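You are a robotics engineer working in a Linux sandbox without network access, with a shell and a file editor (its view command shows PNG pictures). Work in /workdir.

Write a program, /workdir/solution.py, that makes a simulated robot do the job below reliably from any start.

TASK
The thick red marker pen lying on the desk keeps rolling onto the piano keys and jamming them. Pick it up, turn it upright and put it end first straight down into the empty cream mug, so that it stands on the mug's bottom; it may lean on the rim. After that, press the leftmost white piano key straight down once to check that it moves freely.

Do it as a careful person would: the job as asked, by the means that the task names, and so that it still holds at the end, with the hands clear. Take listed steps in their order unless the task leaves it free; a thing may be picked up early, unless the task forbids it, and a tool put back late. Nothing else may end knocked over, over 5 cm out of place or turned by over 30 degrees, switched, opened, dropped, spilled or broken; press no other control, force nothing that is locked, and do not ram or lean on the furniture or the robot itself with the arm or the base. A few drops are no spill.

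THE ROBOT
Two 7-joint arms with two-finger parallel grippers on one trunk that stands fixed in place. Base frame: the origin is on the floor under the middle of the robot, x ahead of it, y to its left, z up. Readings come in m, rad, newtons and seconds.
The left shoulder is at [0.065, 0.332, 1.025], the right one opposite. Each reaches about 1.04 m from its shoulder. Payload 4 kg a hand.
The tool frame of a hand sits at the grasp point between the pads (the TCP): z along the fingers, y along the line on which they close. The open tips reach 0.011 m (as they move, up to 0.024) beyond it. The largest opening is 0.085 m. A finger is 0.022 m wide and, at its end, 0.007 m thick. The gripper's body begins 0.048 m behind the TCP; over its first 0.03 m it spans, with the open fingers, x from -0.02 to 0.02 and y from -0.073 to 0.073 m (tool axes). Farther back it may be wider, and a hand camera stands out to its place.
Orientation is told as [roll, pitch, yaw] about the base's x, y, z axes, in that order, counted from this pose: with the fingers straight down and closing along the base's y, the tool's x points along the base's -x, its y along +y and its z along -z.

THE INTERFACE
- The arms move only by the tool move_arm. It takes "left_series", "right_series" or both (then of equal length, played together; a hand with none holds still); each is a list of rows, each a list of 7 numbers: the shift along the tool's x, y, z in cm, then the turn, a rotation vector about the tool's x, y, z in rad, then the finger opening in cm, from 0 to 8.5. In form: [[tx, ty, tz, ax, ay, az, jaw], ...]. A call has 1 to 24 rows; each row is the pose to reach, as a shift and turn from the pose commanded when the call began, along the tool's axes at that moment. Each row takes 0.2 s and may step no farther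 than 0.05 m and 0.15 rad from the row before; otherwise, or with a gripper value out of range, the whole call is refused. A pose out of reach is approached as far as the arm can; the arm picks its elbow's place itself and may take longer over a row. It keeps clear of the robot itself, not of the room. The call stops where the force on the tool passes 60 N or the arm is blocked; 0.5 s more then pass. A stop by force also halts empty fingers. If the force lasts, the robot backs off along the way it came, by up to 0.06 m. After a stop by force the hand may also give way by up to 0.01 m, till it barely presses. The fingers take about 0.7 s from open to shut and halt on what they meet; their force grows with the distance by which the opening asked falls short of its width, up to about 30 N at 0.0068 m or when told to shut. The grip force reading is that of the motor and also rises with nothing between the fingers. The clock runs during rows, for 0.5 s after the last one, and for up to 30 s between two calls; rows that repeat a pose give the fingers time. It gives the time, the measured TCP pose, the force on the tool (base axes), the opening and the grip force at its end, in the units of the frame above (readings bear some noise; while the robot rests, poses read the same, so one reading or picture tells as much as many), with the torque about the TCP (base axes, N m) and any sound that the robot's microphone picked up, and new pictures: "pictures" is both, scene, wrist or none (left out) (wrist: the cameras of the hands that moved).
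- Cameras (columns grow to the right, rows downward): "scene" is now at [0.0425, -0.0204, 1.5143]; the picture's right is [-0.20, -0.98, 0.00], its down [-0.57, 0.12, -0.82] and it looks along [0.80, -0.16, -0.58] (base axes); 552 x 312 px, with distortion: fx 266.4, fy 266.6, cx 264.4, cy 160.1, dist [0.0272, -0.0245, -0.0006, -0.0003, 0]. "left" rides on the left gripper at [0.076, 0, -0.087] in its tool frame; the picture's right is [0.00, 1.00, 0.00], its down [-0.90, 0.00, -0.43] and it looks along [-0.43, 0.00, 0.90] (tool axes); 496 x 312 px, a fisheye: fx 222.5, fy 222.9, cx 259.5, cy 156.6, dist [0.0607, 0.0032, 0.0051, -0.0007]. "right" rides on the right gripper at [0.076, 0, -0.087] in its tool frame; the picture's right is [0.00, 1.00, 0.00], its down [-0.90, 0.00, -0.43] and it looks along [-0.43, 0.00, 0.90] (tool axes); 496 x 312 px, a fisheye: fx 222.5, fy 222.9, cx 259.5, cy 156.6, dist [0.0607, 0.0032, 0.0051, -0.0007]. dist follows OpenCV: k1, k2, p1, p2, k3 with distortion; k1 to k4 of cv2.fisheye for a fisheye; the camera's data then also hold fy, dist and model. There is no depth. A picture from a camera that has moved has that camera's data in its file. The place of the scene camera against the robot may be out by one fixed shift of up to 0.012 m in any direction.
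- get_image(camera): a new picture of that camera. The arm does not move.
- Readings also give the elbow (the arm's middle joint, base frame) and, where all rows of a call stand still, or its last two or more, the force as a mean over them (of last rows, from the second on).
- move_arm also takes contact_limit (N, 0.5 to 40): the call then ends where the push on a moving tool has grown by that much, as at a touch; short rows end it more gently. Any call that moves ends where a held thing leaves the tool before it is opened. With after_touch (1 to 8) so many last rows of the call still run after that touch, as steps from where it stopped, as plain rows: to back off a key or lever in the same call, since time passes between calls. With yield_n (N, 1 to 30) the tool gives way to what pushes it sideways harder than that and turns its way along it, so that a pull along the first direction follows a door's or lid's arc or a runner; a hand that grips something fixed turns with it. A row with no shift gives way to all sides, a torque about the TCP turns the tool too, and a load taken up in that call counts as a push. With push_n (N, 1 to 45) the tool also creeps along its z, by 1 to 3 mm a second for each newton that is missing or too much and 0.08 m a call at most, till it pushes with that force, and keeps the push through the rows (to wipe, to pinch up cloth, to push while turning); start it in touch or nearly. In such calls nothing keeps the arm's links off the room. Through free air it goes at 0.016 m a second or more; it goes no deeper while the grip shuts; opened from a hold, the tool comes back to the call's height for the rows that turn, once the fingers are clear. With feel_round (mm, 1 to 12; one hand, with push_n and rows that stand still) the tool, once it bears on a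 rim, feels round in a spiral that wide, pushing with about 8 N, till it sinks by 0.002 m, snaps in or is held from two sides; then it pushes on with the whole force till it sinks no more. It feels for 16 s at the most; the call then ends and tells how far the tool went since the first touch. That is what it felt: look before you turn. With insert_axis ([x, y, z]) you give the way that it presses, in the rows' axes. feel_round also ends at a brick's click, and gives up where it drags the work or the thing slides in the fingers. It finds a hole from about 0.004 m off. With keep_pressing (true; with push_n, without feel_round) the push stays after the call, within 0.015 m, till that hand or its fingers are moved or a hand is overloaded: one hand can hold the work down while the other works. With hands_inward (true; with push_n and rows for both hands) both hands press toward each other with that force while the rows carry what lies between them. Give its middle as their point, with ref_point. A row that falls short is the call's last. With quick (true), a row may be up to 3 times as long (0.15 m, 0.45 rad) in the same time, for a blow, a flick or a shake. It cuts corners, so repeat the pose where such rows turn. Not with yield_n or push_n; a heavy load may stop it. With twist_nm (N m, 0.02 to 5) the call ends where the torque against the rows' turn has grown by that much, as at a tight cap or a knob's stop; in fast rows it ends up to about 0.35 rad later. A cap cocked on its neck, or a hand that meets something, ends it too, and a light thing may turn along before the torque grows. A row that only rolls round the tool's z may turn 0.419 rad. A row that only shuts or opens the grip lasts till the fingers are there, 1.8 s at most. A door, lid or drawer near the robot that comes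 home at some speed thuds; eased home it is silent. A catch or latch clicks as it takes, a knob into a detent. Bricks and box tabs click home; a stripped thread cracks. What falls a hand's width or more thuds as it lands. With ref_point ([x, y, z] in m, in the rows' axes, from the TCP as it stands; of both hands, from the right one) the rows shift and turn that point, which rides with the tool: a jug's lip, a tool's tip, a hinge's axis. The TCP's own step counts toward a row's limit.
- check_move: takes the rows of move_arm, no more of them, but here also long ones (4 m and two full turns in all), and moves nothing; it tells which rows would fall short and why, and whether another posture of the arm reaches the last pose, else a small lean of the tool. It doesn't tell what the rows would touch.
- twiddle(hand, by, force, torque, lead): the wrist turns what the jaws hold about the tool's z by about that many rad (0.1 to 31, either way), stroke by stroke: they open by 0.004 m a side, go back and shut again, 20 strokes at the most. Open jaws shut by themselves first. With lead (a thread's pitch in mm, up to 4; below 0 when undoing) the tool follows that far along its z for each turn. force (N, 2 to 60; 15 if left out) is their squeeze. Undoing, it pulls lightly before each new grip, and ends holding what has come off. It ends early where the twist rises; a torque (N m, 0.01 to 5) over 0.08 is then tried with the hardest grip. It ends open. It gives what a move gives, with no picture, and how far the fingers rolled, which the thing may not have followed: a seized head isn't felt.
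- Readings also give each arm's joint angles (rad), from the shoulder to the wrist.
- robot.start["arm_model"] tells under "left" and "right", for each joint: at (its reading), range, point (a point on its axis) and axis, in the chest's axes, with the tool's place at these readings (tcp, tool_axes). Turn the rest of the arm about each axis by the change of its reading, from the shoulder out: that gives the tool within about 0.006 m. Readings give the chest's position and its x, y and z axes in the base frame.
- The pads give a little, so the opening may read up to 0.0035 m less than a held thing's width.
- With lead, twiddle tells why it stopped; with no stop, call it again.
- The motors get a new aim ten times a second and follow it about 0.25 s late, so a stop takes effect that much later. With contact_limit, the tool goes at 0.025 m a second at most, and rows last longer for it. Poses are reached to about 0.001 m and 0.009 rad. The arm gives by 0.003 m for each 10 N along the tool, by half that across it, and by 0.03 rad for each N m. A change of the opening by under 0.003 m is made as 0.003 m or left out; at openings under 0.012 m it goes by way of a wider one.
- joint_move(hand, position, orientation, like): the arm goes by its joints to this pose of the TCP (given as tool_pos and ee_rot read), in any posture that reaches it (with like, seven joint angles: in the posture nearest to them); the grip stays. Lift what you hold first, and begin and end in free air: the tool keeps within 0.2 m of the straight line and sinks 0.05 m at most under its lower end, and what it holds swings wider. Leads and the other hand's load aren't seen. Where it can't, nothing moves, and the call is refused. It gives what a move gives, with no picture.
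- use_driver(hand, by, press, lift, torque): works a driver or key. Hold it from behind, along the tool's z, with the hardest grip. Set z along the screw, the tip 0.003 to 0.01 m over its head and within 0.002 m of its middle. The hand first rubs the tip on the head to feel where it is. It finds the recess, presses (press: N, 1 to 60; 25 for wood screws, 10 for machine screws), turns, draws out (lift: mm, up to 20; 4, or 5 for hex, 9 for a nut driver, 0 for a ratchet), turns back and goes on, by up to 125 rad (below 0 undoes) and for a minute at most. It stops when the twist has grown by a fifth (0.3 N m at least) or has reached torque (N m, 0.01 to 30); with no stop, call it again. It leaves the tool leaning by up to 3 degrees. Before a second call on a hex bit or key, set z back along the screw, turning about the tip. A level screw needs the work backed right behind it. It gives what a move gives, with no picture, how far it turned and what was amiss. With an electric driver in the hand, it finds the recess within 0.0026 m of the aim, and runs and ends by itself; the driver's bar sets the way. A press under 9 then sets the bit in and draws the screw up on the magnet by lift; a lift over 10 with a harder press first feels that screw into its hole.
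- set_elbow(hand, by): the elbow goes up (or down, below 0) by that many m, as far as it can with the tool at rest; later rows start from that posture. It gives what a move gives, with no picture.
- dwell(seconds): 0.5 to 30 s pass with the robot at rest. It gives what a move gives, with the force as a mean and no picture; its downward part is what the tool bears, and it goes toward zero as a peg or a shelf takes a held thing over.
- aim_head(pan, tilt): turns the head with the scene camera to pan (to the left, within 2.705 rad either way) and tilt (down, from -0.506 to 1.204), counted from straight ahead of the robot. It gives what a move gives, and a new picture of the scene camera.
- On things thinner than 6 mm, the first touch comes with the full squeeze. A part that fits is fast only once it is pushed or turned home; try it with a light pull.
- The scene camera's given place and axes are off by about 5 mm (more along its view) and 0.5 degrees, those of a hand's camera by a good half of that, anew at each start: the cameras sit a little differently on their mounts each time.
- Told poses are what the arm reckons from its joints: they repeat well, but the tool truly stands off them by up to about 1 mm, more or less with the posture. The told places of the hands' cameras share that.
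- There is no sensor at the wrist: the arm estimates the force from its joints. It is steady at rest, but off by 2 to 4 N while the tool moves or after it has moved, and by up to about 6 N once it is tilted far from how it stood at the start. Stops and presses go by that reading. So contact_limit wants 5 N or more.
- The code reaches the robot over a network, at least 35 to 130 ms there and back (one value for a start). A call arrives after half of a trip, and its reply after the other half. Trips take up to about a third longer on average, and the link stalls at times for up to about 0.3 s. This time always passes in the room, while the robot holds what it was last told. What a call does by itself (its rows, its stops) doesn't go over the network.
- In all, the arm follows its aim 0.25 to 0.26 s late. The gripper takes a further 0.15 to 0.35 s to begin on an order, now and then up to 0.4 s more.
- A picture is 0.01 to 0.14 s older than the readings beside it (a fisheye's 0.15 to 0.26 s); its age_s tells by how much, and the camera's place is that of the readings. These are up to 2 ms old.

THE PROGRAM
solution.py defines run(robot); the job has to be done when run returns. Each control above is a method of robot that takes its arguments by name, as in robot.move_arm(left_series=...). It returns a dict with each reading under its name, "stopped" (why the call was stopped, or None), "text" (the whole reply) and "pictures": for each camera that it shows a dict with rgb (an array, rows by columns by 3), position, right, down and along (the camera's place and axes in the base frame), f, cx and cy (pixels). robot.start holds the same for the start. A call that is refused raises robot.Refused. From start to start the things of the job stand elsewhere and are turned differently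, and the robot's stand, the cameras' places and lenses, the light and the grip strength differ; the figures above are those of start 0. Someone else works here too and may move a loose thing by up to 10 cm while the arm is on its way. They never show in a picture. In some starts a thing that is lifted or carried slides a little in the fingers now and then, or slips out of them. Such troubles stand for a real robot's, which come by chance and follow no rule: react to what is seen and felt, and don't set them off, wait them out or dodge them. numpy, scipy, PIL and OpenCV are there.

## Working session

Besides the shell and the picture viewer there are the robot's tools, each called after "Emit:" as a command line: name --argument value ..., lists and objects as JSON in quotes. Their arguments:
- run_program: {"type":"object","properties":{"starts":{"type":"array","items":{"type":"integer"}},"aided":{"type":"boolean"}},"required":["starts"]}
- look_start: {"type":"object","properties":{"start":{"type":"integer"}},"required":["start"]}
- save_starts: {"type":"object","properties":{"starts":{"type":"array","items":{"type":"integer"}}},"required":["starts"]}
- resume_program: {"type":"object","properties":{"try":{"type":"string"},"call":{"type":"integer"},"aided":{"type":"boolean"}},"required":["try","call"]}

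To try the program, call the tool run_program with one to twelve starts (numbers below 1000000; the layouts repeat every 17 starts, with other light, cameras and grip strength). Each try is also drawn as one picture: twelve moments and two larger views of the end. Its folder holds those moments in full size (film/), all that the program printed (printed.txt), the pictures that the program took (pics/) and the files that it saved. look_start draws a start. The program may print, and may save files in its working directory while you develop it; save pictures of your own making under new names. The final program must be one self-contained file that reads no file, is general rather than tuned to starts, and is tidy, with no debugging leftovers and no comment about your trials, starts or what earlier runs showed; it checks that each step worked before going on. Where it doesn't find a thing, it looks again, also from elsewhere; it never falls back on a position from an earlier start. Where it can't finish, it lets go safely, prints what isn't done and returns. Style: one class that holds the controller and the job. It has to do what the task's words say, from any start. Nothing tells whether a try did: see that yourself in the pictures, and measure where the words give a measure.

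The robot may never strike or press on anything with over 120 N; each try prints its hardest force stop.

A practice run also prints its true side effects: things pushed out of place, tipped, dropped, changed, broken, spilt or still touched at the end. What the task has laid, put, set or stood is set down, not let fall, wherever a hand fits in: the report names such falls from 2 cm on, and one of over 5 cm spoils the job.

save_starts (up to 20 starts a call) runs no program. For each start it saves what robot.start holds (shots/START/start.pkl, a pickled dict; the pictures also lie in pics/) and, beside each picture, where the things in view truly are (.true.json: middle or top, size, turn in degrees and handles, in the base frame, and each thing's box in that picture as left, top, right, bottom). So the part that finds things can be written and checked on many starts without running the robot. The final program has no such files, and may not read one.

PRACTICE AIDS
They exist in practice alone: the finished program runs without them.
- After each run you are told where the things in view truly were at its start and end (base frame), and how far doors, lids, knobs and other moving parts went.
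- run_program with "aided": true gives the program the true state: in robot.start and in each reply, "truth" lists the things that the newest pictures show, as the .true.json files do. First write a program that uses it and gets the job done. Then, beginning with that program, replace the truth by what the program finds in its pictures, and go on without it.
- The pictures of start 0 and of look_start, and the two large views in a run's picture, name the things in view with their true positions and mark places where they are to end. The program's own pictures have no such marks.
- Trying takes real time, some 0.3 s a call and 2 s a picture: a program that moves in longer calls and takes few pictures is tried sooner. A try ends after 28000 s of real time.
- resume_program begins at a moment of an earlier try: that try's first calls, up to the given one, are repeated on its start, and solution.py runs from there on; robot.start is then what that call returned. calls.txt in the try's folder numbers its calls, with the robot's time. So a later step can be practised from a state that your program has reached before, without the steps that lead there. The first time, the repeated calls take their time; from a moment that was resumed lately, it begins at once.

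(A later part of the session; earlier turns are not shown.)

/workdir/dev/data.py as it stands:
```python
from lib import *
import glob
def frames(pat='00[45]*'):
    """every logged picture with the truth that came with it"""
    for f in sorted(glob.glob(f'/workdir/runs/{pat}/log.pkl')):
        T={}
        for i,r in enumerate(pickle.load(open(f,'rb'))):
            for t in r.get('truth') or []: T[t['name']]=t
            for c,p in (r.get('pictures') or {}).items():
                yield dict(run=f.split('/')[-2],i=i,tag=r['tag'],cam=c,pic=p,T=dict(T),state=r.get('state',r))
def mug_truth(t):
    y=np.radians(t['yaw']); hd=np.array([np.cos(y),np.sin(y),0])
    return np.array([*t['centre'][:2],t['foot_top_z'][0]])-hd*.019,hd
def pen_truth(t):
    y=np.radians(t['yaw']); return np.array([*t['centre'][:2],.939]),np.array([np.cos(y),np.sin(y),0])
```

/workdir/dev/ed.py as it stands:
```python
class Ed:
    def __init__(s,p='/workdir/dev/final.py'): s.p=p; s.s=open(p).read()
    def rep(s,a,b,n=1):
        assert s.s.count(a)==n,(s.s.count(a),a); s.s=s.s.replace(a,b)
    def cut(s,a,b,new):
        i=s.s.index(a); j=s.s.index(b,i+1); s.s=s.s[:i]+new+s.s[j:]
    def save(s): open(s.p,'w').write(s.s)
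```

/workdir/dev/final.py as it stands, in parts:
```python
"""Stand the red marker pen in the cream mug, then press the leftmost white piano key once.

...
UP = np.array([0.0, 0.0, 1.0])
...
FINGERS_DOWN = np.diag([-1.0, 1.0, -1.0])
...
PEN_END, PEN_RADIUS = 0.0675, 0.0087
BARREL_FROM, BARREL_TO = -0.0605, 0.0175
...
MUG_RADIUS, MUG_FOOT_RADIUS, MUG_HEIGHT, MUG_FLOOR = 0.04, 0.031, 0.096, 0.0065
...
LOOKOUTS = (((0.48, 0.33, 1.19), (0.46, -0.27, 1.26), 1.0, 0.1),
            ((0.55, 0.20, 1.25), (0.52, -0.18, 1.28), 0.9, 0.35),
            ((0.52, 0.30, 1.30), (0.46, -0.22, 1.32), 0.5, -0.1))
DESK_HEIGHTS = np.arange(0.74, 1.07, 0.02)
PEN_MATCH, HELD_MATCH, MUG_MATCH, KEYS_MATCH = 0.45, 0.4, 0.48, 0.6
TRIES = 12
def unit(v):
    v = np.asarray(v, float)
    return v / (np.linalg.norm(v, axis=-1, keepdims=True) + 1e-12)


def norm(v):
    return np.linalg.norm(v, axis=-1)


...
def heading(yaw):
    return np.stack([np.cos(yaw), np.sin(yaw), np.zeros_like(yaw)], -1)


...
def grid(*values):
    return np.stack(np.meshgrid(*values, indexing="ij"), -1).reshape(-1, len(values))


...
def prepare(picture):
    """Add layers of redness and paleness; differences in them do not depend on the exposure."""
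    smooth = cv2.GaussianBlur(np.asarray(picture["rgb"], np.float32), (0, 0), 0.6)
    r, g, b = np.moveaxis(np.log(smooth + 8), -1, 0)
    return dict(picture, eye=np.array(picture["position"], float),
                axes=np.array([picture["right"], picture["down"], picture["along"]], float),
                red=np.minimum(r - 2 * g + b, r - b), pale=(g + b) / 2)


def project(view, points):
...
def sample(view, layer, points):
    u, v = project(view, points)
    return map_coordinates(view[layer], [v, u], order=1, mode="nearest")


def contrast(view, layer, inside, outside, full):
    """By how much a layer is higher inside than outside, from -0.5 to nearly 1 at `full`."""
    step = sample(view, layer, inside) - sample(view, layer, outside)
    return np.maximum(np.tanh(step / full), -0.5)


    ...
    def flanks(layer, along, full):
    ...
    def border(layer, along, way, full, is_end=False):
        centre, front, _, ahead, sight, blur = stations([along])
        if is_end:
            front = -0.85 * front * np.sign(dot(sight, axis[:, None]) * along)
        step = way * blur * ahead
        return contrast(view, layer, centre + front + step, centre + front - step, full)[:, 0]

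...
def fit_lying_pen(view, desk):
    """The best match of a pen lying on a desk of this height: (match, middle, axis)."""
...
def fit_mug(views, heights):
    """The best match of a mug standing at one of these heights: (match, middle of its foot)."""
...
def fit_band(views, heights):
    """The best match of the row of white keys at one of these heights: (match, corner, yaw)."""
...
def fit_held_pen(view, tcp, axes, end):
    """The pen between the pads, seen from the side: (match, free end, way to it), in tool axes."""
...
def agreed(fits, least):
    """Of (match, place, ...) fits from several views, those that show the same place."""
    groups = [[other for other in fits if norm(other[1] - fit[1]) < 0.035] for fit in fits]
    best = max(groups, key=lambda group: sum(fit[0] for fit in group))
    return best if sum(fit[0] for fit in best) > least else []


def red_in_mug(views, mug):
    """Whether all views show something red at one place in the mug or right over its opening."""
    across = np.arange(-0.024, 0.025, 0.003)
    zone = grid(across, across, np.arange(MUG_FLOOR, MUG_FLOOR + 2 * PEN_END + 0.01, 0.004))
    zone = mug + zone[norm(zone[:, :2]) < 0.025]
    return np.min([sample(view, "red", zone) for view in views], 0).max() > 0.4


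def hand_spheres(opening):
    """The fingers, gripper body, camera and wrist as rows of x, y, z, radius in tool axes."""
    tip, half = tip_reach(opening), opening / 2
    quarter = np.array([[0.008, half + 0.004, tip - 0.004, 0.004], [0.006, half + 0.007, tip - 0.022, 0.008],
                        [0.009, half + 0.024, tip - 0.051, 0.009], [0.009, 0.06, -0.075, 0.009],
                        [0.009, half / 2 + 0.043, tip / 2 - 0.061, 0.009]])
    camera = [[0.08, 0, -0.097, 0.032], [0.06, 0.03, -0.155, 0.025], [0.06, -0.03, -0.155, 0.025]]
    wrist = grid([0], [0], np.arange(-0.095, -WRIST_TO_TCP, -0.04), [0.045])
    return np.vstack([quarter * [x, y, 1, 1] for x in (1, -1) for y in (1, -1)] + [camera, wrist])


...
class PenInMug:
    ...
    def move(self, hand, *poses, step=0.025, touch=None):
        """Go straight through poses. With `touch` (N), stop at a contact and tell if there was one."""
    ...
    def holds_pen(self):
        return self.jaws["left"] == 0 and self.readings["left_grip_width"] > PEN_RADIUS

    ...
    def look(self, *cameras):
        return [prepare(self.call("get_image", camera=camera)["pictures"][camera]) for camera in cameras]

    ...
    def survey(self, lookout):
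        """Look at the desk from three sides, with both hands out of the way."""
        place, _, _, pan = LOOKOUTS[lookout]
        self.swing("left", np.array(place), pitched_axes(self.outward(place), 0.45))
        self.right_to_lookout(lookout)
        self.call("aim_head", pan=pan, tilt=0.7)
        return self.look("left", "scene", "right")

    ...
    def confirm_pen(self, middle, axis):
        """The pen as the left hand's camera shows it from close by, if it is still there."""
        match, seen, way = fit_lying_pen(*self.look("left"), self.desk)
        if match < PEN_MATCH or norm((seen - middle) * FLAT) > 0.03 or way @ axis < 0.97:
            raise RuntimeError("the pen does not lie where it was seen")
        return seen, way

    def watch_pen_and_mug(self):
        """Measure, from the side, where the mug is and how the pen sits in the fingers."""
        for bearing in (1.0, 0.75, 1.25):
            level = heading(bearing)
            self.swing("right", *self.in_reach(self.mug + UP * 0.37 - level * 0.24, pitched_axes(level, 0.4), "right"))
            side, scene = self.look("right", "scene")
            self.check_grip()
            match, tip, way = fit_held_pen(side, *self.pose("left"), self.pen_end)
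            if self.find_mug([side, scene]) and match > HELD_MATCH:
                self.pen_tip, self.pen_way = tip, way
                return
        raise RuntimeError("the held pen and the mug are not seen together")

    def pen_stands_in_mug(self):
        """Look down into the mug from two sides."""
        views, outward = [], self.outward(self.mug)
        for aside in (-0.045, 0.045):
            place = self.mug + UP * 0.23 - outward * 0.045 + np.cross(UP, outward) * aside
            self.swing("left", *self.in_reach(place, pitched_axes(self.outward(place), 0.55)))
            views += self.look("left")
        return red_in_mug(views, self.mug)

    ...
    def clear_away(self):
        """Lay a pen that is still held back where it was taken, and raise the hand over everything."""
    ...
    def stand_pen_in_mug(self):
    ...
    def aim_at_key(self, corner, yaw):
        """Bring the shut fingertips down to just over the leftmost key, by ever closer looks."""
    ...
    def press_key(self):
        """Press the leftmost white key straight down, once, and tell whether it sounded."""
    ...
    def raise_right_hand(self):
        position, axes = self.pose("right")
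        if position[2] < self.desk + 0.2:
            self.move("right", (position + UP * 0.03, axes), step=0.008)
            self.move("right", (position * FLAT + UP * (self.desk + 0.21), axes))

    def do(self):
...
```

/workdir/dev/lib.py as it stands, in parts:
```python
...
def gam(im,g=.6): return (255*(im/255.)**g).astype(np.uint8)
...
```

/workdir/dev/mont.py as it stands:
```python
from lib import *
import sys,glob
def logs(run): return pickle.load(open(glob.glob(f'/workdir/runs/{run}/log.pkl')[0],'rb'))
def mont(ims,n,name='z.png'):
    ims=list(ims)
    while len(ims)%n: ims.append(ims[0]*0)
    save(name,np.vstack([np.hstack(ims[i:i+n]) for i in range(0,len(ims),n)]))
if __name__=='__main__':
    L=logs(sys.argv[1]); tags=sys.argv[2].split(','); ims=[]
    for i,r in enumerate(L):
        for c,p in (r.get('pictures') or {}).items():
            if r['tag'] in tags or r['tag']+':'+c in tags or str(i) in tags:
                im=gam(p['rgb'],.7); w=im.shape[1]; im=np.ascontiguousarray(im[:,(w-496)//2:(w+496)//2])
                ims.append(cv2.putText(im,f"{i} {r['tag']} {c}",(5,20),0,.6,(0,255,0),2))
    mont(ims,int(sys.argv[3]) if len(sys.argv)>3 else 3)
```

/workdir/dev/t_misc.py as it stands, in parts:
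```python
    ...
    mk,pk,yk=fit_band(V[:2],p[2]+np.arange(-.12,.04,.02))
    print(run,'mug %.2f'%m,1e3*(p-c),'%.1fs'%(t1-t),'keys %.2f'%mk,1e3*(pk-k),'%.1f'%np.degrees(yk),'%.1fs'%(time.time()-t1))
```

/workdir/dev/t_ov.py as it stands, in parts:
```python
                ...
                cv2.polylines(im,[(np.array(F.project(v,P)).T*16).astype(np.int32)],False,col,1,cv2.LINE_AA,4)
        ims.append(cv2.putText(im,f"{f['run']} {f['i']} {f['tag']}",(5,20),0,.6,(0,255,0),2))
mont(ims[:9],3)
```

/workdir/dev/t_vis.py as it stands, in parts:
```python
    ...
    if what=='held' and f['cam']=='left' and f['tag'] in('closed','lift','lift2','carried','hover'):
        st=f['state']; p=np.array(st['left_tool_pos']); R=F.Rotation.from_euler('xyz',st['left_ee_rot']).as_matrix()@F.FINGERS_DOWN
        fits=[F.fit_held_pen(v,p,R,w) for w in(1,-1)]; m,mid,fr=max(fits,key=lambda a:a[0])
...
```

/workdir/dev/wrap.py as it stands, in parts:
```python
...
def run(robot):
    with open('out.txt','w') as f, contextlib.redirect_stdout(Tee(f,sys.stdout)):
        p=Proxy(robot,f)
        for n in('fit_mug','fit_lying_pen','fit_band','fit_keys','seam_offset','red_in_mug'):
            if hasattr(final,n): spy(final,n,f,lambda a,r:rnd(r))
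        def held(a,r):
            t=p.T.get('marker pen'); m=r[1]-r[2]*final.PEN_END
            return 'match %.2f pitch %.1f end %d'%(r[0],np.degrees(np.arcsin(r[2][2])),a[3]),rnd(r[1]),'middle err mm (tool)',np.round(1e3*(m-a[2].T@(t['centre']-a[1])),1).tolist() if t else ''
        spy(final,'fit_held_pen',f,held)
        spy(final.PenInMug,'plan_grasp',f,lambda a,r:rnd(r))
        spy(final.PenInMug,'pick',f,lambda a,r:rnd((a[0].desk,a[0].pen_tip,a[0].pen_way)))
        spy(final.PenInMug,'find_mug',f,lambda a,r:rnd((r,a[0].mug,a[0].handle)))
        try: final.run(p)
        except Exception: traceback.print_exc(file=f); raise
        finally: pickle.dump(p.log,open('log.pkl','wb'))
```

```bash
cd /workdir/dev; cat > brief.sh <<'E'
#!/bin/bash
for r in "$@"; do echo "== $r"; grep -E "plan_grasp|fit_held|^Start|^Not|^The|stopped|red_in|carry|lower m|heard|reach|  pick " /workdir/runs/$r/out.txt | grep -v "press_key\|pick move" | sed -E 's/ F=\[[^]]*\]//; s/the force on the tool changed.*/TOUCH/; s/move_arm left //' | cut -c1-200; done
E
chmod +x brief.sh; ./brief.sh 007_start7 007_start9 007_start10; python - <<'E'
from mont import *
ims=[]
for run in('007_start7','007_start9','007_start10'):
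    for i,r in enumerate(logs(run)):
        for c,p in (r.get('pictures') or {}).items():
            if (r['tag'],c) in(('watch_pen_and_mug','right'),('lower','right'),('pen_stands_in_mug','left')):
                ims.append(cv2.putText(gam(p['rgb'],.7),f"{run} {i} {r['tag']}",(5,20),0,.6,(0,255,0),2))
mont(ims,4)
E
```

```text
== 007_start7
       plan_grasp [1, 0.3491, 0.0, [0.3189, 0.315, -0.0057, 1.8191, 0.272, 0.7236, 2.4219]]
Starting on the pen again: the pen does not lie where it was seen.
       plan_grasp [1, 0.3491, 0.0, [0.3026, 0.4152, -0.0071, 1.6632, 0.2417, 0.7684, 2.4941]]
       pick [0.9303, [-0.0982, 0.0, 0.0567], [-0.9397, 0.0, 0.342]]
39 carry 24 t=88.9 p=[0.5932, 0.2076, 0.9829] w=0.0 q=[0.29, 0.4, -0.03, 1.64, 0.25, 0.78, 2.33] stopped in row 4 (left hand): the held thing left the tool; the commanded pose i 
Starting on the pen again: the pen has left the fingers.
       plan_grasp [1, 0.3491, 0.0, [0.3067, 0.4325, -0.0071, 1.6648, 0.2511, 0.7526, 2.4734]]
       pick [0.9303, [-0.0987, 0.0, 0.0566], [-0.9397, 0.0, 0.342]]
62 carry 24 t=135.0 p=[0.721, 0.2069, 1.1352] w=0.0167 q=[0.34, 0.35, 0.23, 1.44, -0.18, 0.57, 1.43]  
63 carry 19 t=139.3 p=[0.8379, 0.204, 1.1644] w=0.0167 q=[0.07, 0.52, -0.14, 1.45, -0.77, -0.07, 0.83]  
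       fit_held_pen ('match 0.44 pitch 21.6 end 1', [[-0.096, 0.0, 0.0482]], 'middle err mm (tool)', [4.5, 1.0, -10.3])
67 lower 24 t=149.0 p=[0.8381, 0.2041, 1.0683] w=0.0167 q=[-0.17, 0.7, -0.53, 1.58, -0.52, -0.38, 0.77]  
70 lower 24 t=153.5 p=[0.8377, 0.2038, 1.0518] w=0.0167 q=[-0.18, 0.73, -0.55, 1.6, -0.47, -0.43, 0.75] stopped in row 18 (left hand): TOUCH
       red_in_mug [np.True_]
== 007_start9
       plan_grasp [1, 0.3491, 0.0, [0.27, 0.5289, 0.0077, 1.4838, -0.2219, 0.8292, -2.5343]]
       pick [0.9297, [-0.0986, 0.0, 0.056], [-0.9397, 0.0, 0.342]]
22 carry 24 t=56.5 p=[0.7379, 0.1534, 1.1052] w=0.0168 q=[0.1, 0.44, -0.23, 1.43, 0.23, 0.47, -1.44]  
23 carry 18 t=60.7 p=[0.8405, 0.1635, 1.1621] w=0.0168 q=[0.24, 0.54, 0.05, 1.42, 0.77, -0.04, -0.78]  
       fit_held_pen ('match 0.46 pitch 25.6 end 1', [[-0.0961, 0.0, 0.0545]], 'middle err mm (tool)', [1.7, -0.4, -8.3])
27 lower 24 t=70.2 p=[0.8404, 0.1638, 1.0699] w=0.0168 q=[0.47, 0.67, 0.43, 1.56, 0.54, -0.34, -0.73]  
30 lower 24 t=75.3 p=[0.8403, 0.165, 1.0507] w=0.0168 q=[0.49, 0.7, 0.46, 1.59, 0.48, -0.39, -0.7] stopped in row 20 (left hand): TOUCH
       red_in_mug [np.True_]
== 007_start10
       plan_grasp [-1, 0.3491, 0.0, [0.353, 0.4499, -0.0085, 1.6228, 0.218, 0.7627, 2.5669]]
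Starting on the pen again: the pen does not lie where it was seen.
       plan_grasp [-1, 0.3491, 0.0, [0.3936, 0.5749, -0.0064, 1.4063, 0.2386, 0.8728, 2.4685]]
       pick [0.9301, [-0.0984, -0.0, 0.0561], [-0.9397, 0.0, 0.342]]
39 carry 24 t=93.3 p=[0.6997, 0.1764, 1.1367] w=0.02 q=[0.31, 0.38, 0.09, 1.29, -0.01, 0.82, 1.72]  
40 carry 24 t=98.7 p=[0.7712, 0.21, 1.1606] w=0.02 q=[0.15, 0.37, -0.01, 1.61, -0.61, 0.03, 0.87]  
41 carry 4 t=100.0 p=[0.7818, 0.2157, 1.1635] w=0.02 q=[-0.08, 0.42, -0.34, 1.65, -0.7, -0.17, 0.79]  
       fit_held_pen ('match 0.42 pitch 19.1 end -1', [[-0.0962, 0.0, 0.0497]], 'middle err mm (tool)', [6.7, -0.7, -6.5])
45 carry 23 t=109.4 p=[0.7837, 0.2067, 1.157] w=0.02 q=[-0.12, 0.44, -0.41, 1.66, -0.63, -0.24, 0.76]  
       fit_held_pen ('match 0.38 pitch 18.0 end -1', [[-0.0979, 0.0, 0.0492]], 'middle err mm (tool)', [4.1, -0.5, -6.5])
       fit_held_pen ('match 0.43 pitch 19.3 end -1', [[-0.0966, 0.0, 0.047]], 'middle err mm (tool)', [6.0, -0.7, -9.4])
52 lower 23 t=119.5 p=[0.7829, 0.2069, 1.0681] w=0.02 q=[-0.22, 0.62, -0.58, 1.79, -0.42, -0.51, 0.65]  
55 lower 24 t=124.2 p=[0.7828, 0.2071, 1.052] w=0.02 q=[-0.22, 0.65, -0.58, 1.81, -0.38, -0.55, 0.63] stopped in row 17 (left hand): TOUCH
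       red_in_mug [np.True_]
```

View /workdir/pics/z.png

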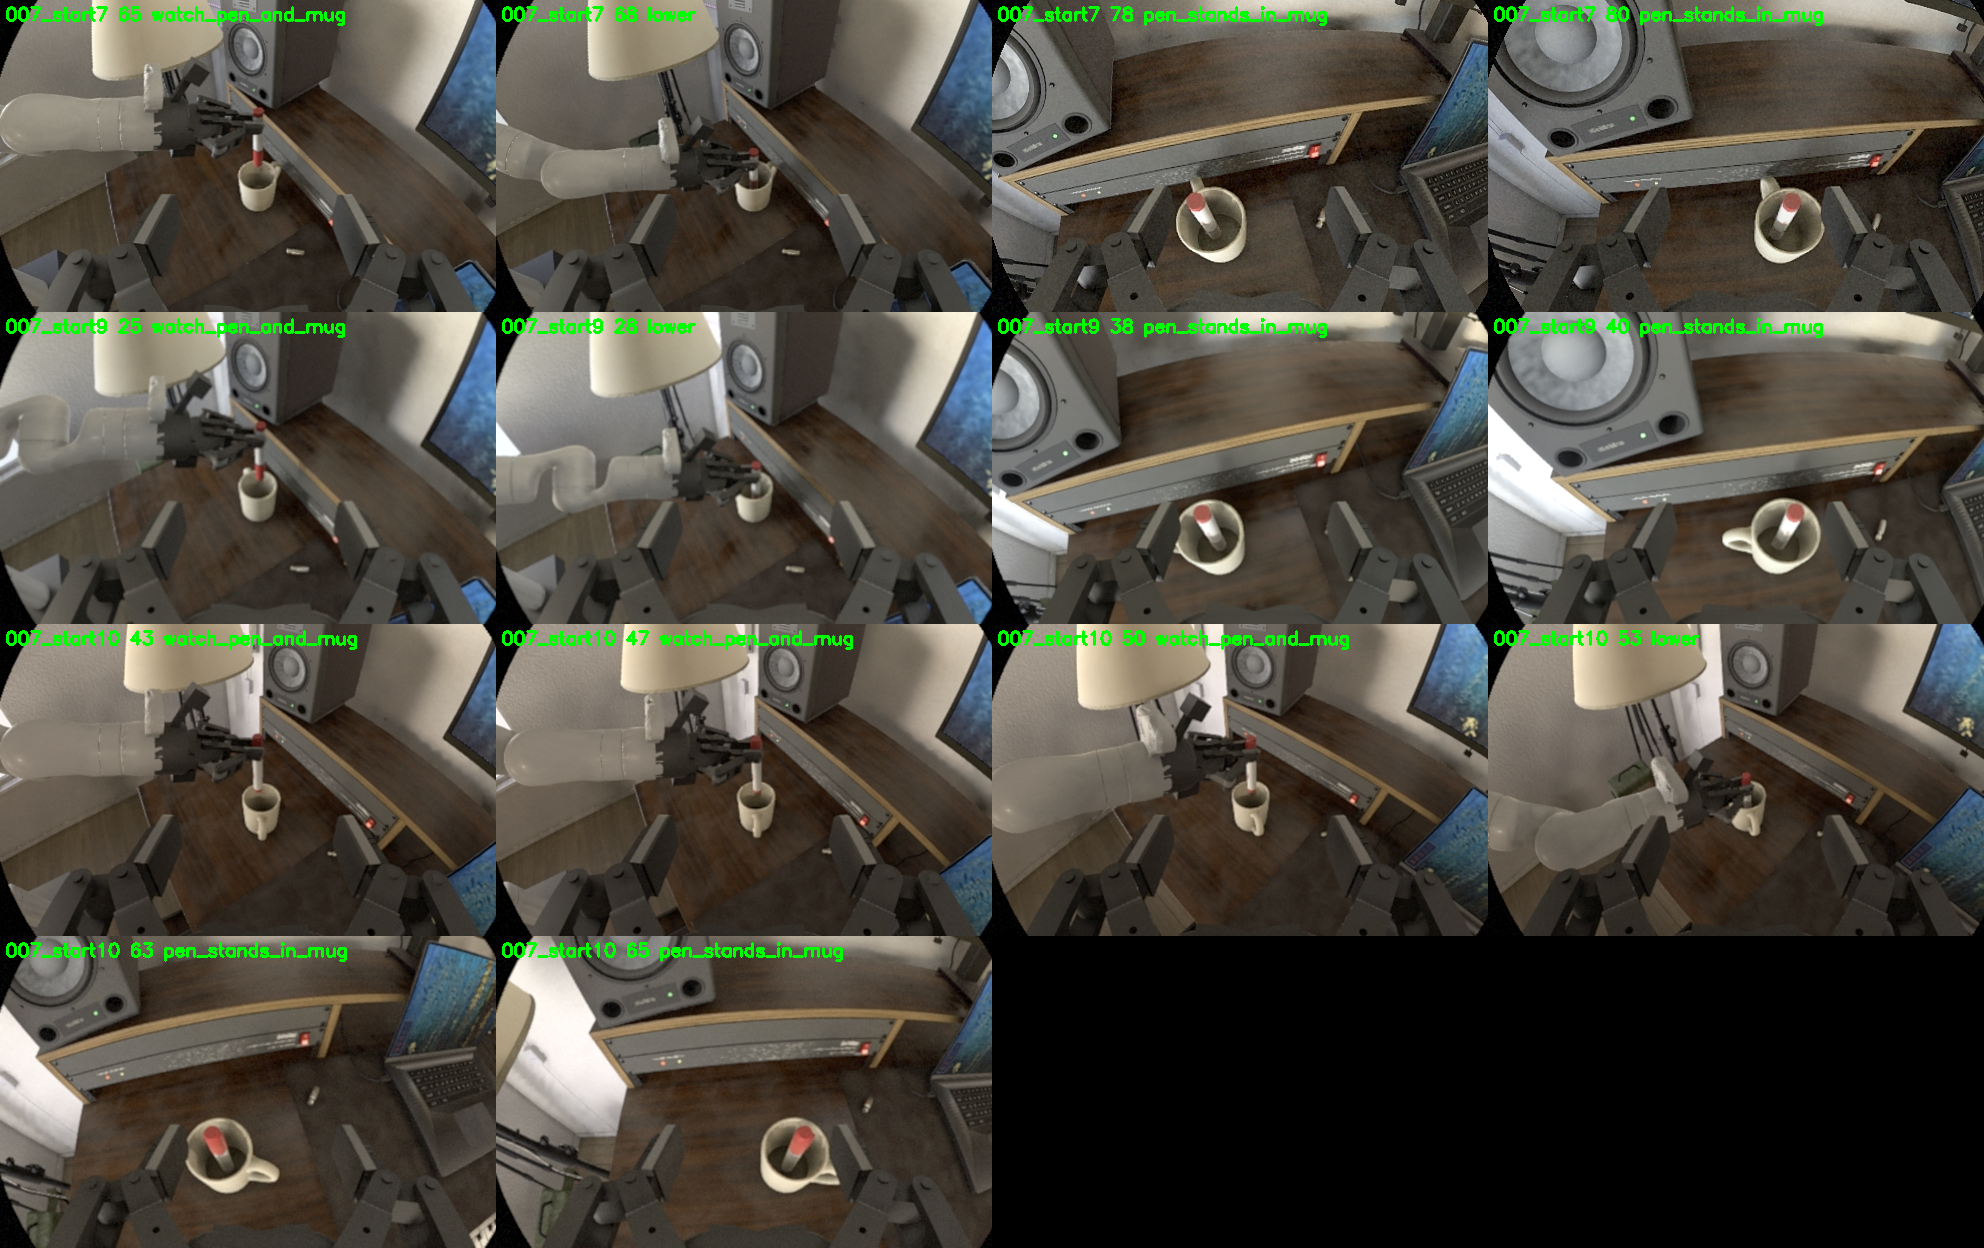

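```bash
cd /workdir/dev; cat > t_held.py <<'E'
from data import *
from mont import mont
import final as F, sys
from final import *
np.set_printoptions(precision=1,suppress=True,linewidth=200)
ims=[]
for f in frames(sys.argv[1]):
    if (f['tag'],f['cam'])!=('watch_pen_and_mug','right'): continue
    st=f['state']; p=np.array(st['left_tool_pos']); R=Rotation.from_euler('xyz',st['left_ee_rot']).as_matrix()@FINGERS_DOWN
    if st['left_grip_width']<.005: continue
    v=prepare(f['pic']); fits={e:fit_held_pen(v,p,R,e) for e in(1,-1)}; e=max(fits,key=lambda k:fits[k][0]); m,tip,way=fits[e]
    mid=p+R@(tip-way*PEN_END); mm,foot=fit_mug([v],[.93])
    T=f['T'].get('marker pen'); s=''
    if T:
        c=np.array(T['centre']); s='err %s mugerr %s'%(1e3*(mid-c),1e3*(foot-mug_truth(f['T']['mug'])[0]))
    print(f['run'],f['i'],'end',e,'%.2f (other %.2f) pitch %.1f'%(m,fits[-e][0],np.degrees(np.arcsin(way[2]))),'tip',1e3*tip,'mug %.2f'%mm,s)
    u0,v0=project(v,mid); K=5; x0,y0=int(u0)-35,int(v0)-45
    im=cv2.resize(gam(f['pic']['rgb'],.7)[y0:y0+100,x0:x0+70],None,fx=K,fy=K,interpolation=cv2.INTER_CUBIC)
    for cc,col in([(c,(0,255,0))] if T else [])+[(mid,(0,128,255))]:
        for s in(-PEN_END,BARREL_FROM,BARREL_TO,PEN_END):
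            a=e*R@way; n1=unit(np.cross(a,v['eye']-cc)); n2=np.cross(n1,a)
            P=np.array([cc+a*s+PEN_RADIUS*(n1*np.cos(t)+n2*np.sin(t)) for t in np.linspace(0,np.pi,9)])
            cv2.polylines(im,[((np.array(project(v,P)).T-[x0,y0]+.5)*K*16).astype(np.int32)],False,col,1,cv2.LINE_AA,4)
    ims.append(cv2.putText(im,f"{f['run']} {f['i']}",(5,20),0,.6,(0,255,0),2))
mont(ims[:15],5)
E
python t_held.py '007*'
```

```text
007_start10 43 end -1 0.42 (other 0.26) pitch 19.1 tip [-96.2   0.   49.7] mug 0.67 err [-3.6  1.3  8.6] mugerr [-5.3 -1.4  0. ]
007_start10 47 end -1 0.38 (other 0.28) pitch 18.0 tip [-97.9   0.   49.2] mug 0.70 err [-4.7  1.3  5.9] mugerr [-5.7 -2.   0. ]
007_start10 50 end -1 0.43 (other 0.27) pitch 19.3 tip [-96.6   0.   47. ] mug 0.64 err [-7.7  1.9  8.7] mugerr [-4.7  0.8  0. ]
007_start7 65 end 1 0.44 (other 0.27) pitch 21.6 tip [-96.    0.   48.2] mug 0.60 err [-8.2  0.3  7.7] mugerr [-3.2  4.6  0. ]
007_start9 25 end 1 0.46 (other 0.25) pitch 25.6 tip [-96.1   0.   54.5] mug 0.56 err [-7.   1.9  4.4] mugerr [-0.3  2.6  0. ]
```

View /workdir/pics/z.png

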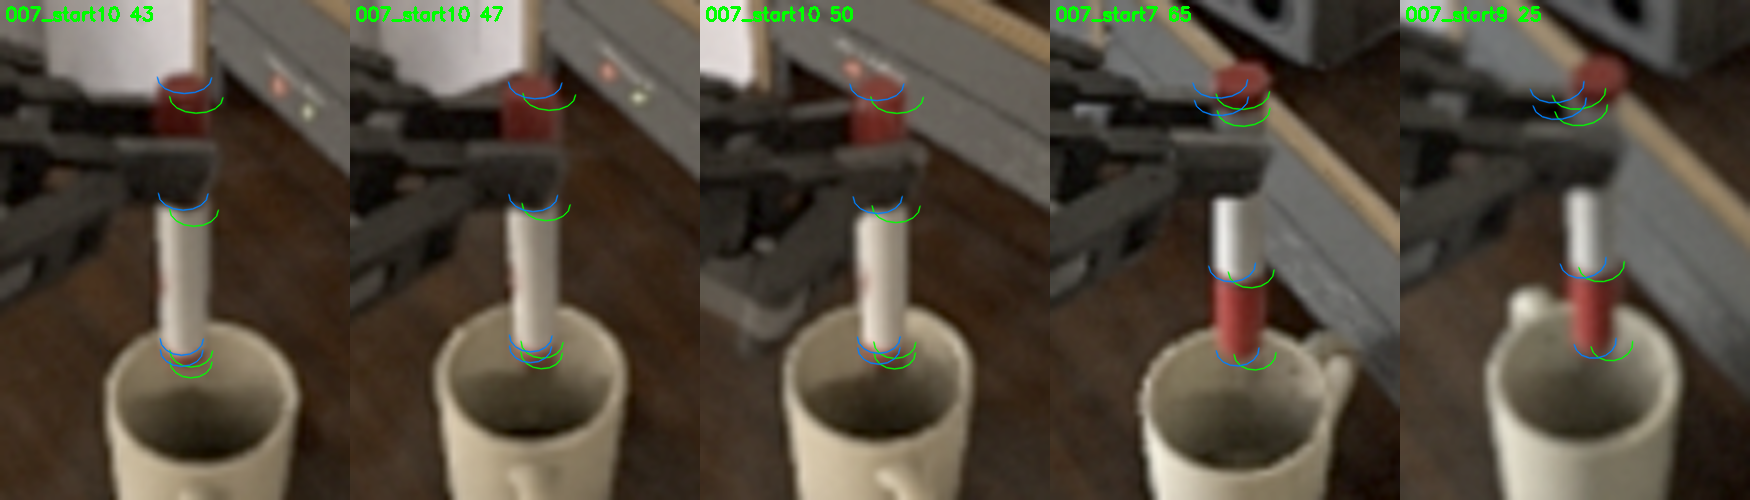

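```bash
cd /workdir/dev; python - <<'E'
from ed import Ed
e=Ed()
e.rep('''    borders = (border("red", BARREL_TO, 1, 0.6) + border("pale", BARREL_TO, -1, 0.9)
               + border("pale", BARREL_FROM, 1, 0.9) + border("red", PEN_END, -1, 0.6, True)
               + border("red", -PEN_END, 1, 0.6, True)) / 5
    return (cap + barrel + np.minimum(cap, barrel) + 1.5 * borders) / 4.5
''','''    tail = flanks("red", [0.002 - PEN_END], 0.5)
    borders = (border("red", BARREL_TO, 1, 0.6) + border("pale", BARREL_TO, -1, 0.9)
               + border("pale", BARREL_FROM, 1, 0.9) + border("red", PEN_END, -1, 0.6, True)
               + border("red", -PEN_END, 1, 0.6, True)) / 5
    return (cap + barrel + np.minimum(cap, barrel) + 1.5 * borders + 0.4 * tail) / 4.9
''')
e.save()
E
python t_held.py '007*'; python t_vis.py pen '00[45]*' | cut -c1-170
python - <<'E'
from data import *
from mont import mont
from final import *
ims=[];reds=[]
for f in frames('007*'):
    if f['tag']!='pen_stands_in_mug': continue
    v=prepare(f['pic']); c,hd=mug_truth(f['T']['mug']); u0,v0=map(int,project(v,c+UP*.09))
    cr=lambda a:cv2.resize(a[v0-45:v0+45,u0-40:u0+40],None,fx=4,fy=4,interpolation=cv2.INTER_NEAREST)
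    ims.append(cr(gam(f['pic']['rgb'],.5))); reds.append(cr(cv2.applyColorMap(np.clip((v['red']+.2)*255,0,255).astype(np.uint8),cv2.COLORMAP_JET)[...,::-1]))
mont(ims+reds,6)
E
```

```text
007_start10 43 end -1 0.42 (other 0.29) pitch 19.3 tip [-96.1   0.   50.2] mug 0.67 err [-3.5  1.3  8.4] mugerr [-5.3 -1.4  0. ]
007_start10 47 end -1 0.39 (other 0.31) pitch 18.3 tip [-97.8   0.   49.7] mug 0.70 err [-4.6  1.2  5.9] mugerr [-5.7 -2.   0. ]
007_start10 50 end -1 0.43 (other 0.31) pitch 19.6 tip [-96.4   0.   47.8] mug 0.64 err [-7.4  1.8  8.6] mugerr [-4.7  0.8  0. ]
007_start7 65 end 1 0.41 (other 0.30) pitch 19.7 tip [-97.2   0.   47.8] mug 0.60 err [-6.7  0.1  6.7] mugerr [-3.2  4.6  0. ]
007_start9 25 end 1 0.41 (other 0.24) pitch 24.7 tip [-96.1   0.   53.3] mug 0.56 err [-7.1  1.9  4.9] mugerr [-0.3  2.6  0. ]
('start', 'scene') 9 good 9 match 0.67..0.76 med 0.69 mean [ 2.5  4.9 -0.3  0. ] max [12.8 13.7  0.3  2.1] | wrong: max match 0.00
('start', 'right') 9 good 3 match 0.25..0.30 med 0.30 mean [-3.1  4.6 -0.3  3.5] max [ 9.8 21.5  0.3 20.7] | wrong: max match 0.36
('start', 'left') 9 good 9 match 0.59..0.75 med 0.71 mean [-1.5 -0.1 -0.3 -0.3] max [ 5.1 10.8  0.3  1.3] | wrong: max match 0.00
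('survey', 'scene') 18 good 18 match 0.60..0.76 med 0.71 mean [ 2.1  2.8 -0.3  0.3] max [12.7 11.7  0.3  3.3] | wrong: max match 0.00
('survey', 'left') 18 good 17 match 0.58..0.76 med 0.68 mean [ 2.4  1.  -0.3 -0.6] max [7.7 8.7 0.3 7. ] | wrong: max match 0.49
('survey', 'right') 18 good 17 match 0.40..0.74 med 0.56 mean [-0.2  0.3 -0.3  1. ] max [12.7 11.8  0.3  3.6] | wrong: max match 0.39
('pre', 'left') 18 good 18 match 0.56..0.71 med 0.66 mean [-0.   2.  -0.3 -0.2] max [6.6 5.6 0.3 1.4] | wrong: max match 0.00
('pre', 'scene') 18 good 18 match 0.60..0.76 med 0.71 mean [ 2.   2.9 -0.3  0.3] max [12.8 12.3  0.3  3.3] | wrong: max match 0.00
('near', 'left') 18 good 18 match 0.51..0.76 med 0.65 mean [ 0.3  0.2 -0.3 -0.4] max [11.3 18.7  0.3  2.6] | wrong: max match 0.00
('at', 'left') 14 good 13 match 0.57..0.70 med 0.63 mean [ 0.8  1.6 -0.3 -0.4] max [10.9  4.5  0.3  1.7] | wrong: max match 0.49
```

View /workdir/pics/z.png

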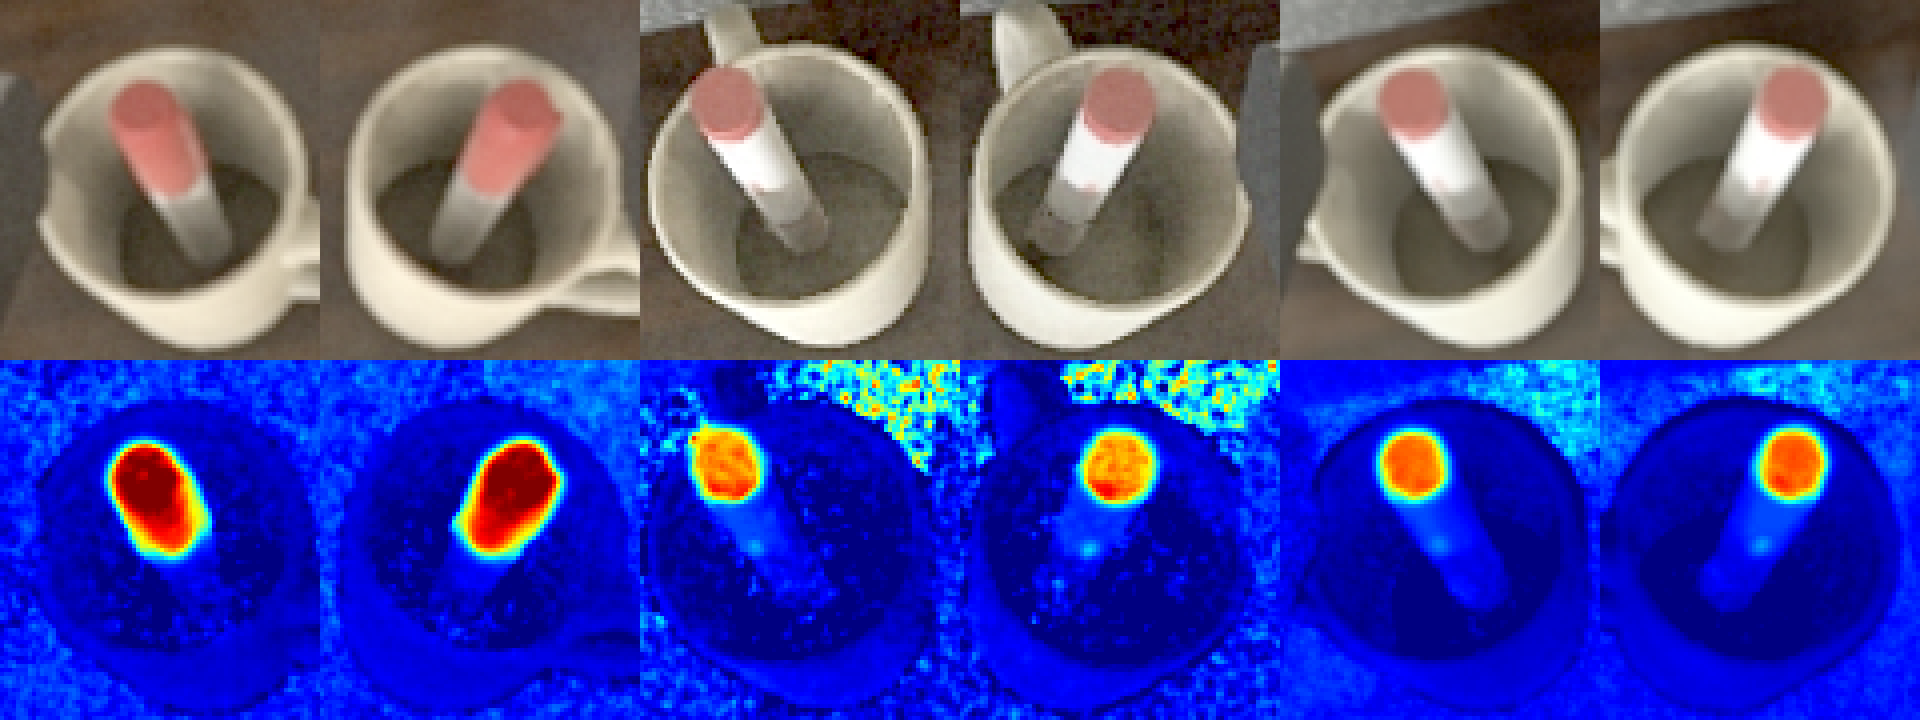

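```bash
cd /workdir/dev; python - <<'E'
from ed import Ed
e=Ed()
e.rep('''    r, g, b = np.moveaxis(np.log(smooth + 8), -1, 0)
''','''    r, g, b = np.moveaxis(np.log(smooth + 18), -1, 0)
''')
e.rep('pale=(g + b) / 2)','pale=np.log(smooth[..., 1:] + 8).mean(-1))')
e.cut('def red_in_mug','def hand_spheres','''def standing_match(views, mug):
    """How well the views show a pen's red top, with its shaft going down through the mug's opening."""
    spots = grid(np.arange(-0.03, 0.031, 0.003), np.arange(-0.03, 0.031, 0.003), [0])
    spots = mug + spots[norm(spots) < 0.031]
    crossing = np.repeat(spots + UP * MUG_HEIGHT, len(spots[::3]), 0)
    foot = np.tile(spots[::3] + UP * MUG_FLOOR, (len(spots), 1))
    axis = unit(crossing - foot)
    shaft = foot[:, None] + axis[:, None] * np.linspace(0.075, 0.105, 5)[:, None]
    matches = []
    for view in views:
        side = PEN_RADIUS * unit(np.cross(axis[:, None], view["eye"] - shaft))
        flanks = [np.maximum(*(contrast(view, layer, shaft + 0.5 * way * side, shaft + 1.5 * way * side, full)
                               for layer, full in (("red", 0.25), ("pale", 0.5)))).mean(1) for way in (1, -1)]
        matches += flanks + [2 * sample(view, "red", foot + axis * 2 * PEN_END) - 0.2]
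    return np.min(matches, 0).max()


''')
e.rep('return red_in_mug(views, self.mug)','return standing_match(views, self.mug) > STANDING_MATCH')
e.rep('PEN_MATCH, HELD_MATCH, MUG_MATCH, KEYS_MATCH = 0.45, 0.4, 0.48, 0.6','PEN_MATCH, HELD_MATCH, STANDING_MATCH, MUG_MATCH, KEYS_MATCH = 0.43, 0.28, 0.3, 0.48, 0.6')
e.save()
w=Ed('/workdir/dev/wrap.py'); w.rep("'red_in_mug'","'standing_match'"); w.save()
E
sed -i 's/red_in/standing_m/' brief.sh
cat > t_stand.py <<'E'
from data import *
from final import *
import collections,sys
G=collections.defaultdict(list)
for f in frames(sys.argv[1]):
    if f['tag']=='pen_stands_in_mug': G[f['run']].append(f)
for run,L in G.items():
    V=[prepare(f['pic']) for f in L[-2:]]; c,hd=mug_truth(L[-1]['T']['mug'])
    print(run,'%.2f'%standing_match(V,c),'mug assumed 1 cm off',[round(standing_match(V,c+heading(a)*.01),2) for a in(0,1.6,3.1,4.7)],'5 cm off',[round(standing_match(V,c+heading(a)*.052),2) for a in(0,1.6,3.1,4.7)])
E
python t_stand.py '00[67]*' | sed 's/np.float[0-9]*//g'; python t_held.py '007*'; python t_vis.py pen '00[45]*' | cut -c1-170
```

```text
006_start7 0.27 mug assumed 1 cm off [(0.39), (0.25), (0.14), (0.33)] 5 cm off [(0.71), (0.06), (-0.01), (0.2)]
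006_start8 0.99 mug assumed 1 cm off [(0.99), (0.99), (0.99), (0.99)] 5 cm off [(0.74), (0.21), (0.45), (0.76)]
007_start10 0.98 mug assumed 1 cm off [(0.99), (0.97), (0.98), (0.99)] 5 cm off [(0.81), (0.22), (0.23), (0.51)]
007_start7 0.99 mug assumed 1 cm off [(0.95), (0.97), (0.95), (0.97)] 5 cm off [(0.71), (0.45), (-0.16), (0.24)]
007_start9 0.89 mug assumed 1 cm off [(0.9), (0.89), (0.89), (0.89)] 5 cm off [(0.79), (-0.09), (-0.2), (0.41)]
007_start10 43 end -1 0.40 (other 0.27) pitch 19.5 tip [-96.2   0.   50.5] mug 0.67 err [-3.4  1.3  8.3] mugerr [-5.3 -1.4  0. ]
007_start10 47 end -1 0.38 (other 0.29) pitch 18.5 tip [-97.8   0.   49.8] mug 0.70 err [-4.7  1.2  5.9] mugerr [-5.7 -2.   0. ]
007_start10 50 end -1 0.42 (other 0.29) pitch 19.8 tip [-96.2   0.   48.2] mug 0.64 err [-7.1  1.8  8.7] mugerr [-4.7  0.8  0. ]
007_start7 65 end 1 0.39 (other 0.29) pitch 20.8 tip [-96.5   0.   48.4] mug 0.60 err [-7.3  0.2  7.2] mugerr [-3.2  4.6  0. ]
007_start9 25 end 1 0.39 (other 0.23) pitch 24.9 tip [-96.2   0.   53.7] mug 0.56 err [-7.   1.9  4.6] mugerr [-0.3  2.6  0. ]
('start', 'scene') 9 good 9 match 0.64..0.72 med 0.68 mean [ 2.6  4.9 -0.3 -0.1] max [12.8 13.2  0.3  2. ] | wrong: max match 0.00
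('start', 'right') 9 good 3 match 0.25..0.29 med 0.29 mean [-3.   5.1 -0.3  4.4] max [ 9.9 21.3  0.3 21. ] | wrong: max match 0.31
('start', 'left') 9 good 9 match 0.56..0.72 med 0.69 mean [-1.6 -0.2 -0.3 -0.2] max [ 5.3 10.9  0.3  1.3] | wrong: max match 0.00
('survey', 'scene') 18 good 18 match 0.57..0.72 med 0.68 mean [ 2.1  2.8 -0.3  0.2] max [12.7 11.5  0.3  3.1] | wrong: max match 0.00
('survey', 'left') 18 good 17 match 0.56..0.75 med 0.66 mean [ 2.5  1.2 -0.3 -0.4] max [7.2 6.4 0.3 2. ] | wrong: max match 0.47
('survey', 'right') 18 good 17 match 0.39..0.70 med 0.54 mean [-0.2  0.4 -0.3  0.7] max [13.  12.   0.3  3.4] | wrong: max match 0.37
('pre', 'left') 18 good 18 match 0.54..0.68 med 0.63 mean [-0.   1.9 -0.3 -0.3] max [6.6 5.3 0.3 1.3] | wrong: max match 0.00
('pre', 'scene') 18 good 18 match 0.58..0.72 med 0.68 mean [ 2.   3.  -0.3  0.1] max [12.7 11.8  0.3  3. ] | wrong: max match 0.00
('near', 'left') 18 good 18 match 0.49..0.72 med 0.62 mean [ 0.2  0.2 -0.3 -0.4] max [11.5 18.7  0.3  2.9] | wrong: max match 0.00
('at', 'left') 14 good 13 match 0.54..0.67 med 0.60 mean [ 0.5  1.6 -0.3 -0.4] max [10.9  4.4  0.3  1.4] | wrong: max match 0.48
```

```bash
cd /workdir/dev; python - <<'E'
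from ed import Ed
e=Ed()
e.rep('0.43, 0.28, 0.3, 0.48, 0.6','0.42, 0.28, 0.45, 0.48, 0.6')
e.cut('    def find_mug','        fits = agreed([(*fit_mug','''    def find_desk(self, views):
        """Until the fingers have felt the desk, its height is that at which the views agree on the mug."""
        if not self.desk_felt:
            match, foot = fit_mug(views, DESK_HEIGHTS)
            if match < MUG_MATCH:
                return False
            self.desk = foot[2]
        return True

    def find_mug(self, views):
        """Update the mug's place and its handle's, and tell whether it was seen."""
''')
e.rep('''        self.desk = self.mug = self.handle = None
''','''        self.desk = self.mug = self.handle = None
        self.desk_felt = False
''')
e.rep('''        guessed, self.desk = self.desk, felt
        try:
            middle, axis = self.confirm_pen(middle, axis)
        except RuntimeError:
            self.desk = guessed
            raise
''','''        middle, axis = self.confirm_pen(middle, axis, felt)
        self.desk, self.desk_felt = felt, True
''')
e.rep('''            middle, axis = self.confirm_pen(middle, axis)
''','''            middle, axis = self.confirm_pen(middle, axis, self.desk)
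''')
e.rep('def confirm_pen(self, middle, axis):','def confirm_pen(self, middle, axis, desk):')
e.rep('fit_lying_pen(*self.look("left"), self.desk)','fit_lying_pen(*self.look("left"), desk)')
e.rep('if not self.find_mug(views):\n                    raise','if not (self.find_desk(views) and self.find_mug(views)):\n                    raise')
e.cut('    def press_key','    def raise_right_hand','''    def press_key(self):
        """Press the leftmost white key straight down, once, and tell whether it sounded."""
        for lookout in range(len(LOOKOUTS)):
            try:
                match, corner, yaw = fit_band(self.survey(lookout)[:2], self.desk + np.arange(-0.12, 0.05, 0.02))
                if match < KEYS_MATCH:
                    raise RuntimeError("the keys are not seen")
                position, axes = self.aim_at_key(corner, yaw)
                break
            except RuntimeError as setback:
                print(f"Looking for the key again: {setback}.")
                self.raise_right_hand()
        else:
            return False
        self.readings["heard"] = ""
        for force in (6, 9):
            if "click" not in str(self.readings["heard"]):
                self.move("right", (position - UP * 0.05, axes), step=0.0018, touch=force)
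        return "click" in str(self.readings["heard"])

''')
e.cut('    def do(self)','def run(robot)','''    def do(self):
        left_to_do = ["the pen does not stand in the mug", "the leftmost key has not gone down"]
        try:
            if self.stand_pen_in_mug():
                left_to_do.pop(0)
                if self.press_key():
                    left_to_do.pop(0)
        except RuntimeError as setback:
            print(f"Stopping: {setback}.")
        try:
            if self.desk is not None:
                self.raise_right_hand()
                self.clear_away()
        except RuntimeError as setback:
            left_to_do.append(f"the hands are not clear, as {setback}")
        print("Not done: " + "; ".join(left_to_do) if left_to_do else "Done: the pen is in the mug and the key moves.")


''')
e.save()
E
python -c "import final"
```

```text
(no output)
```

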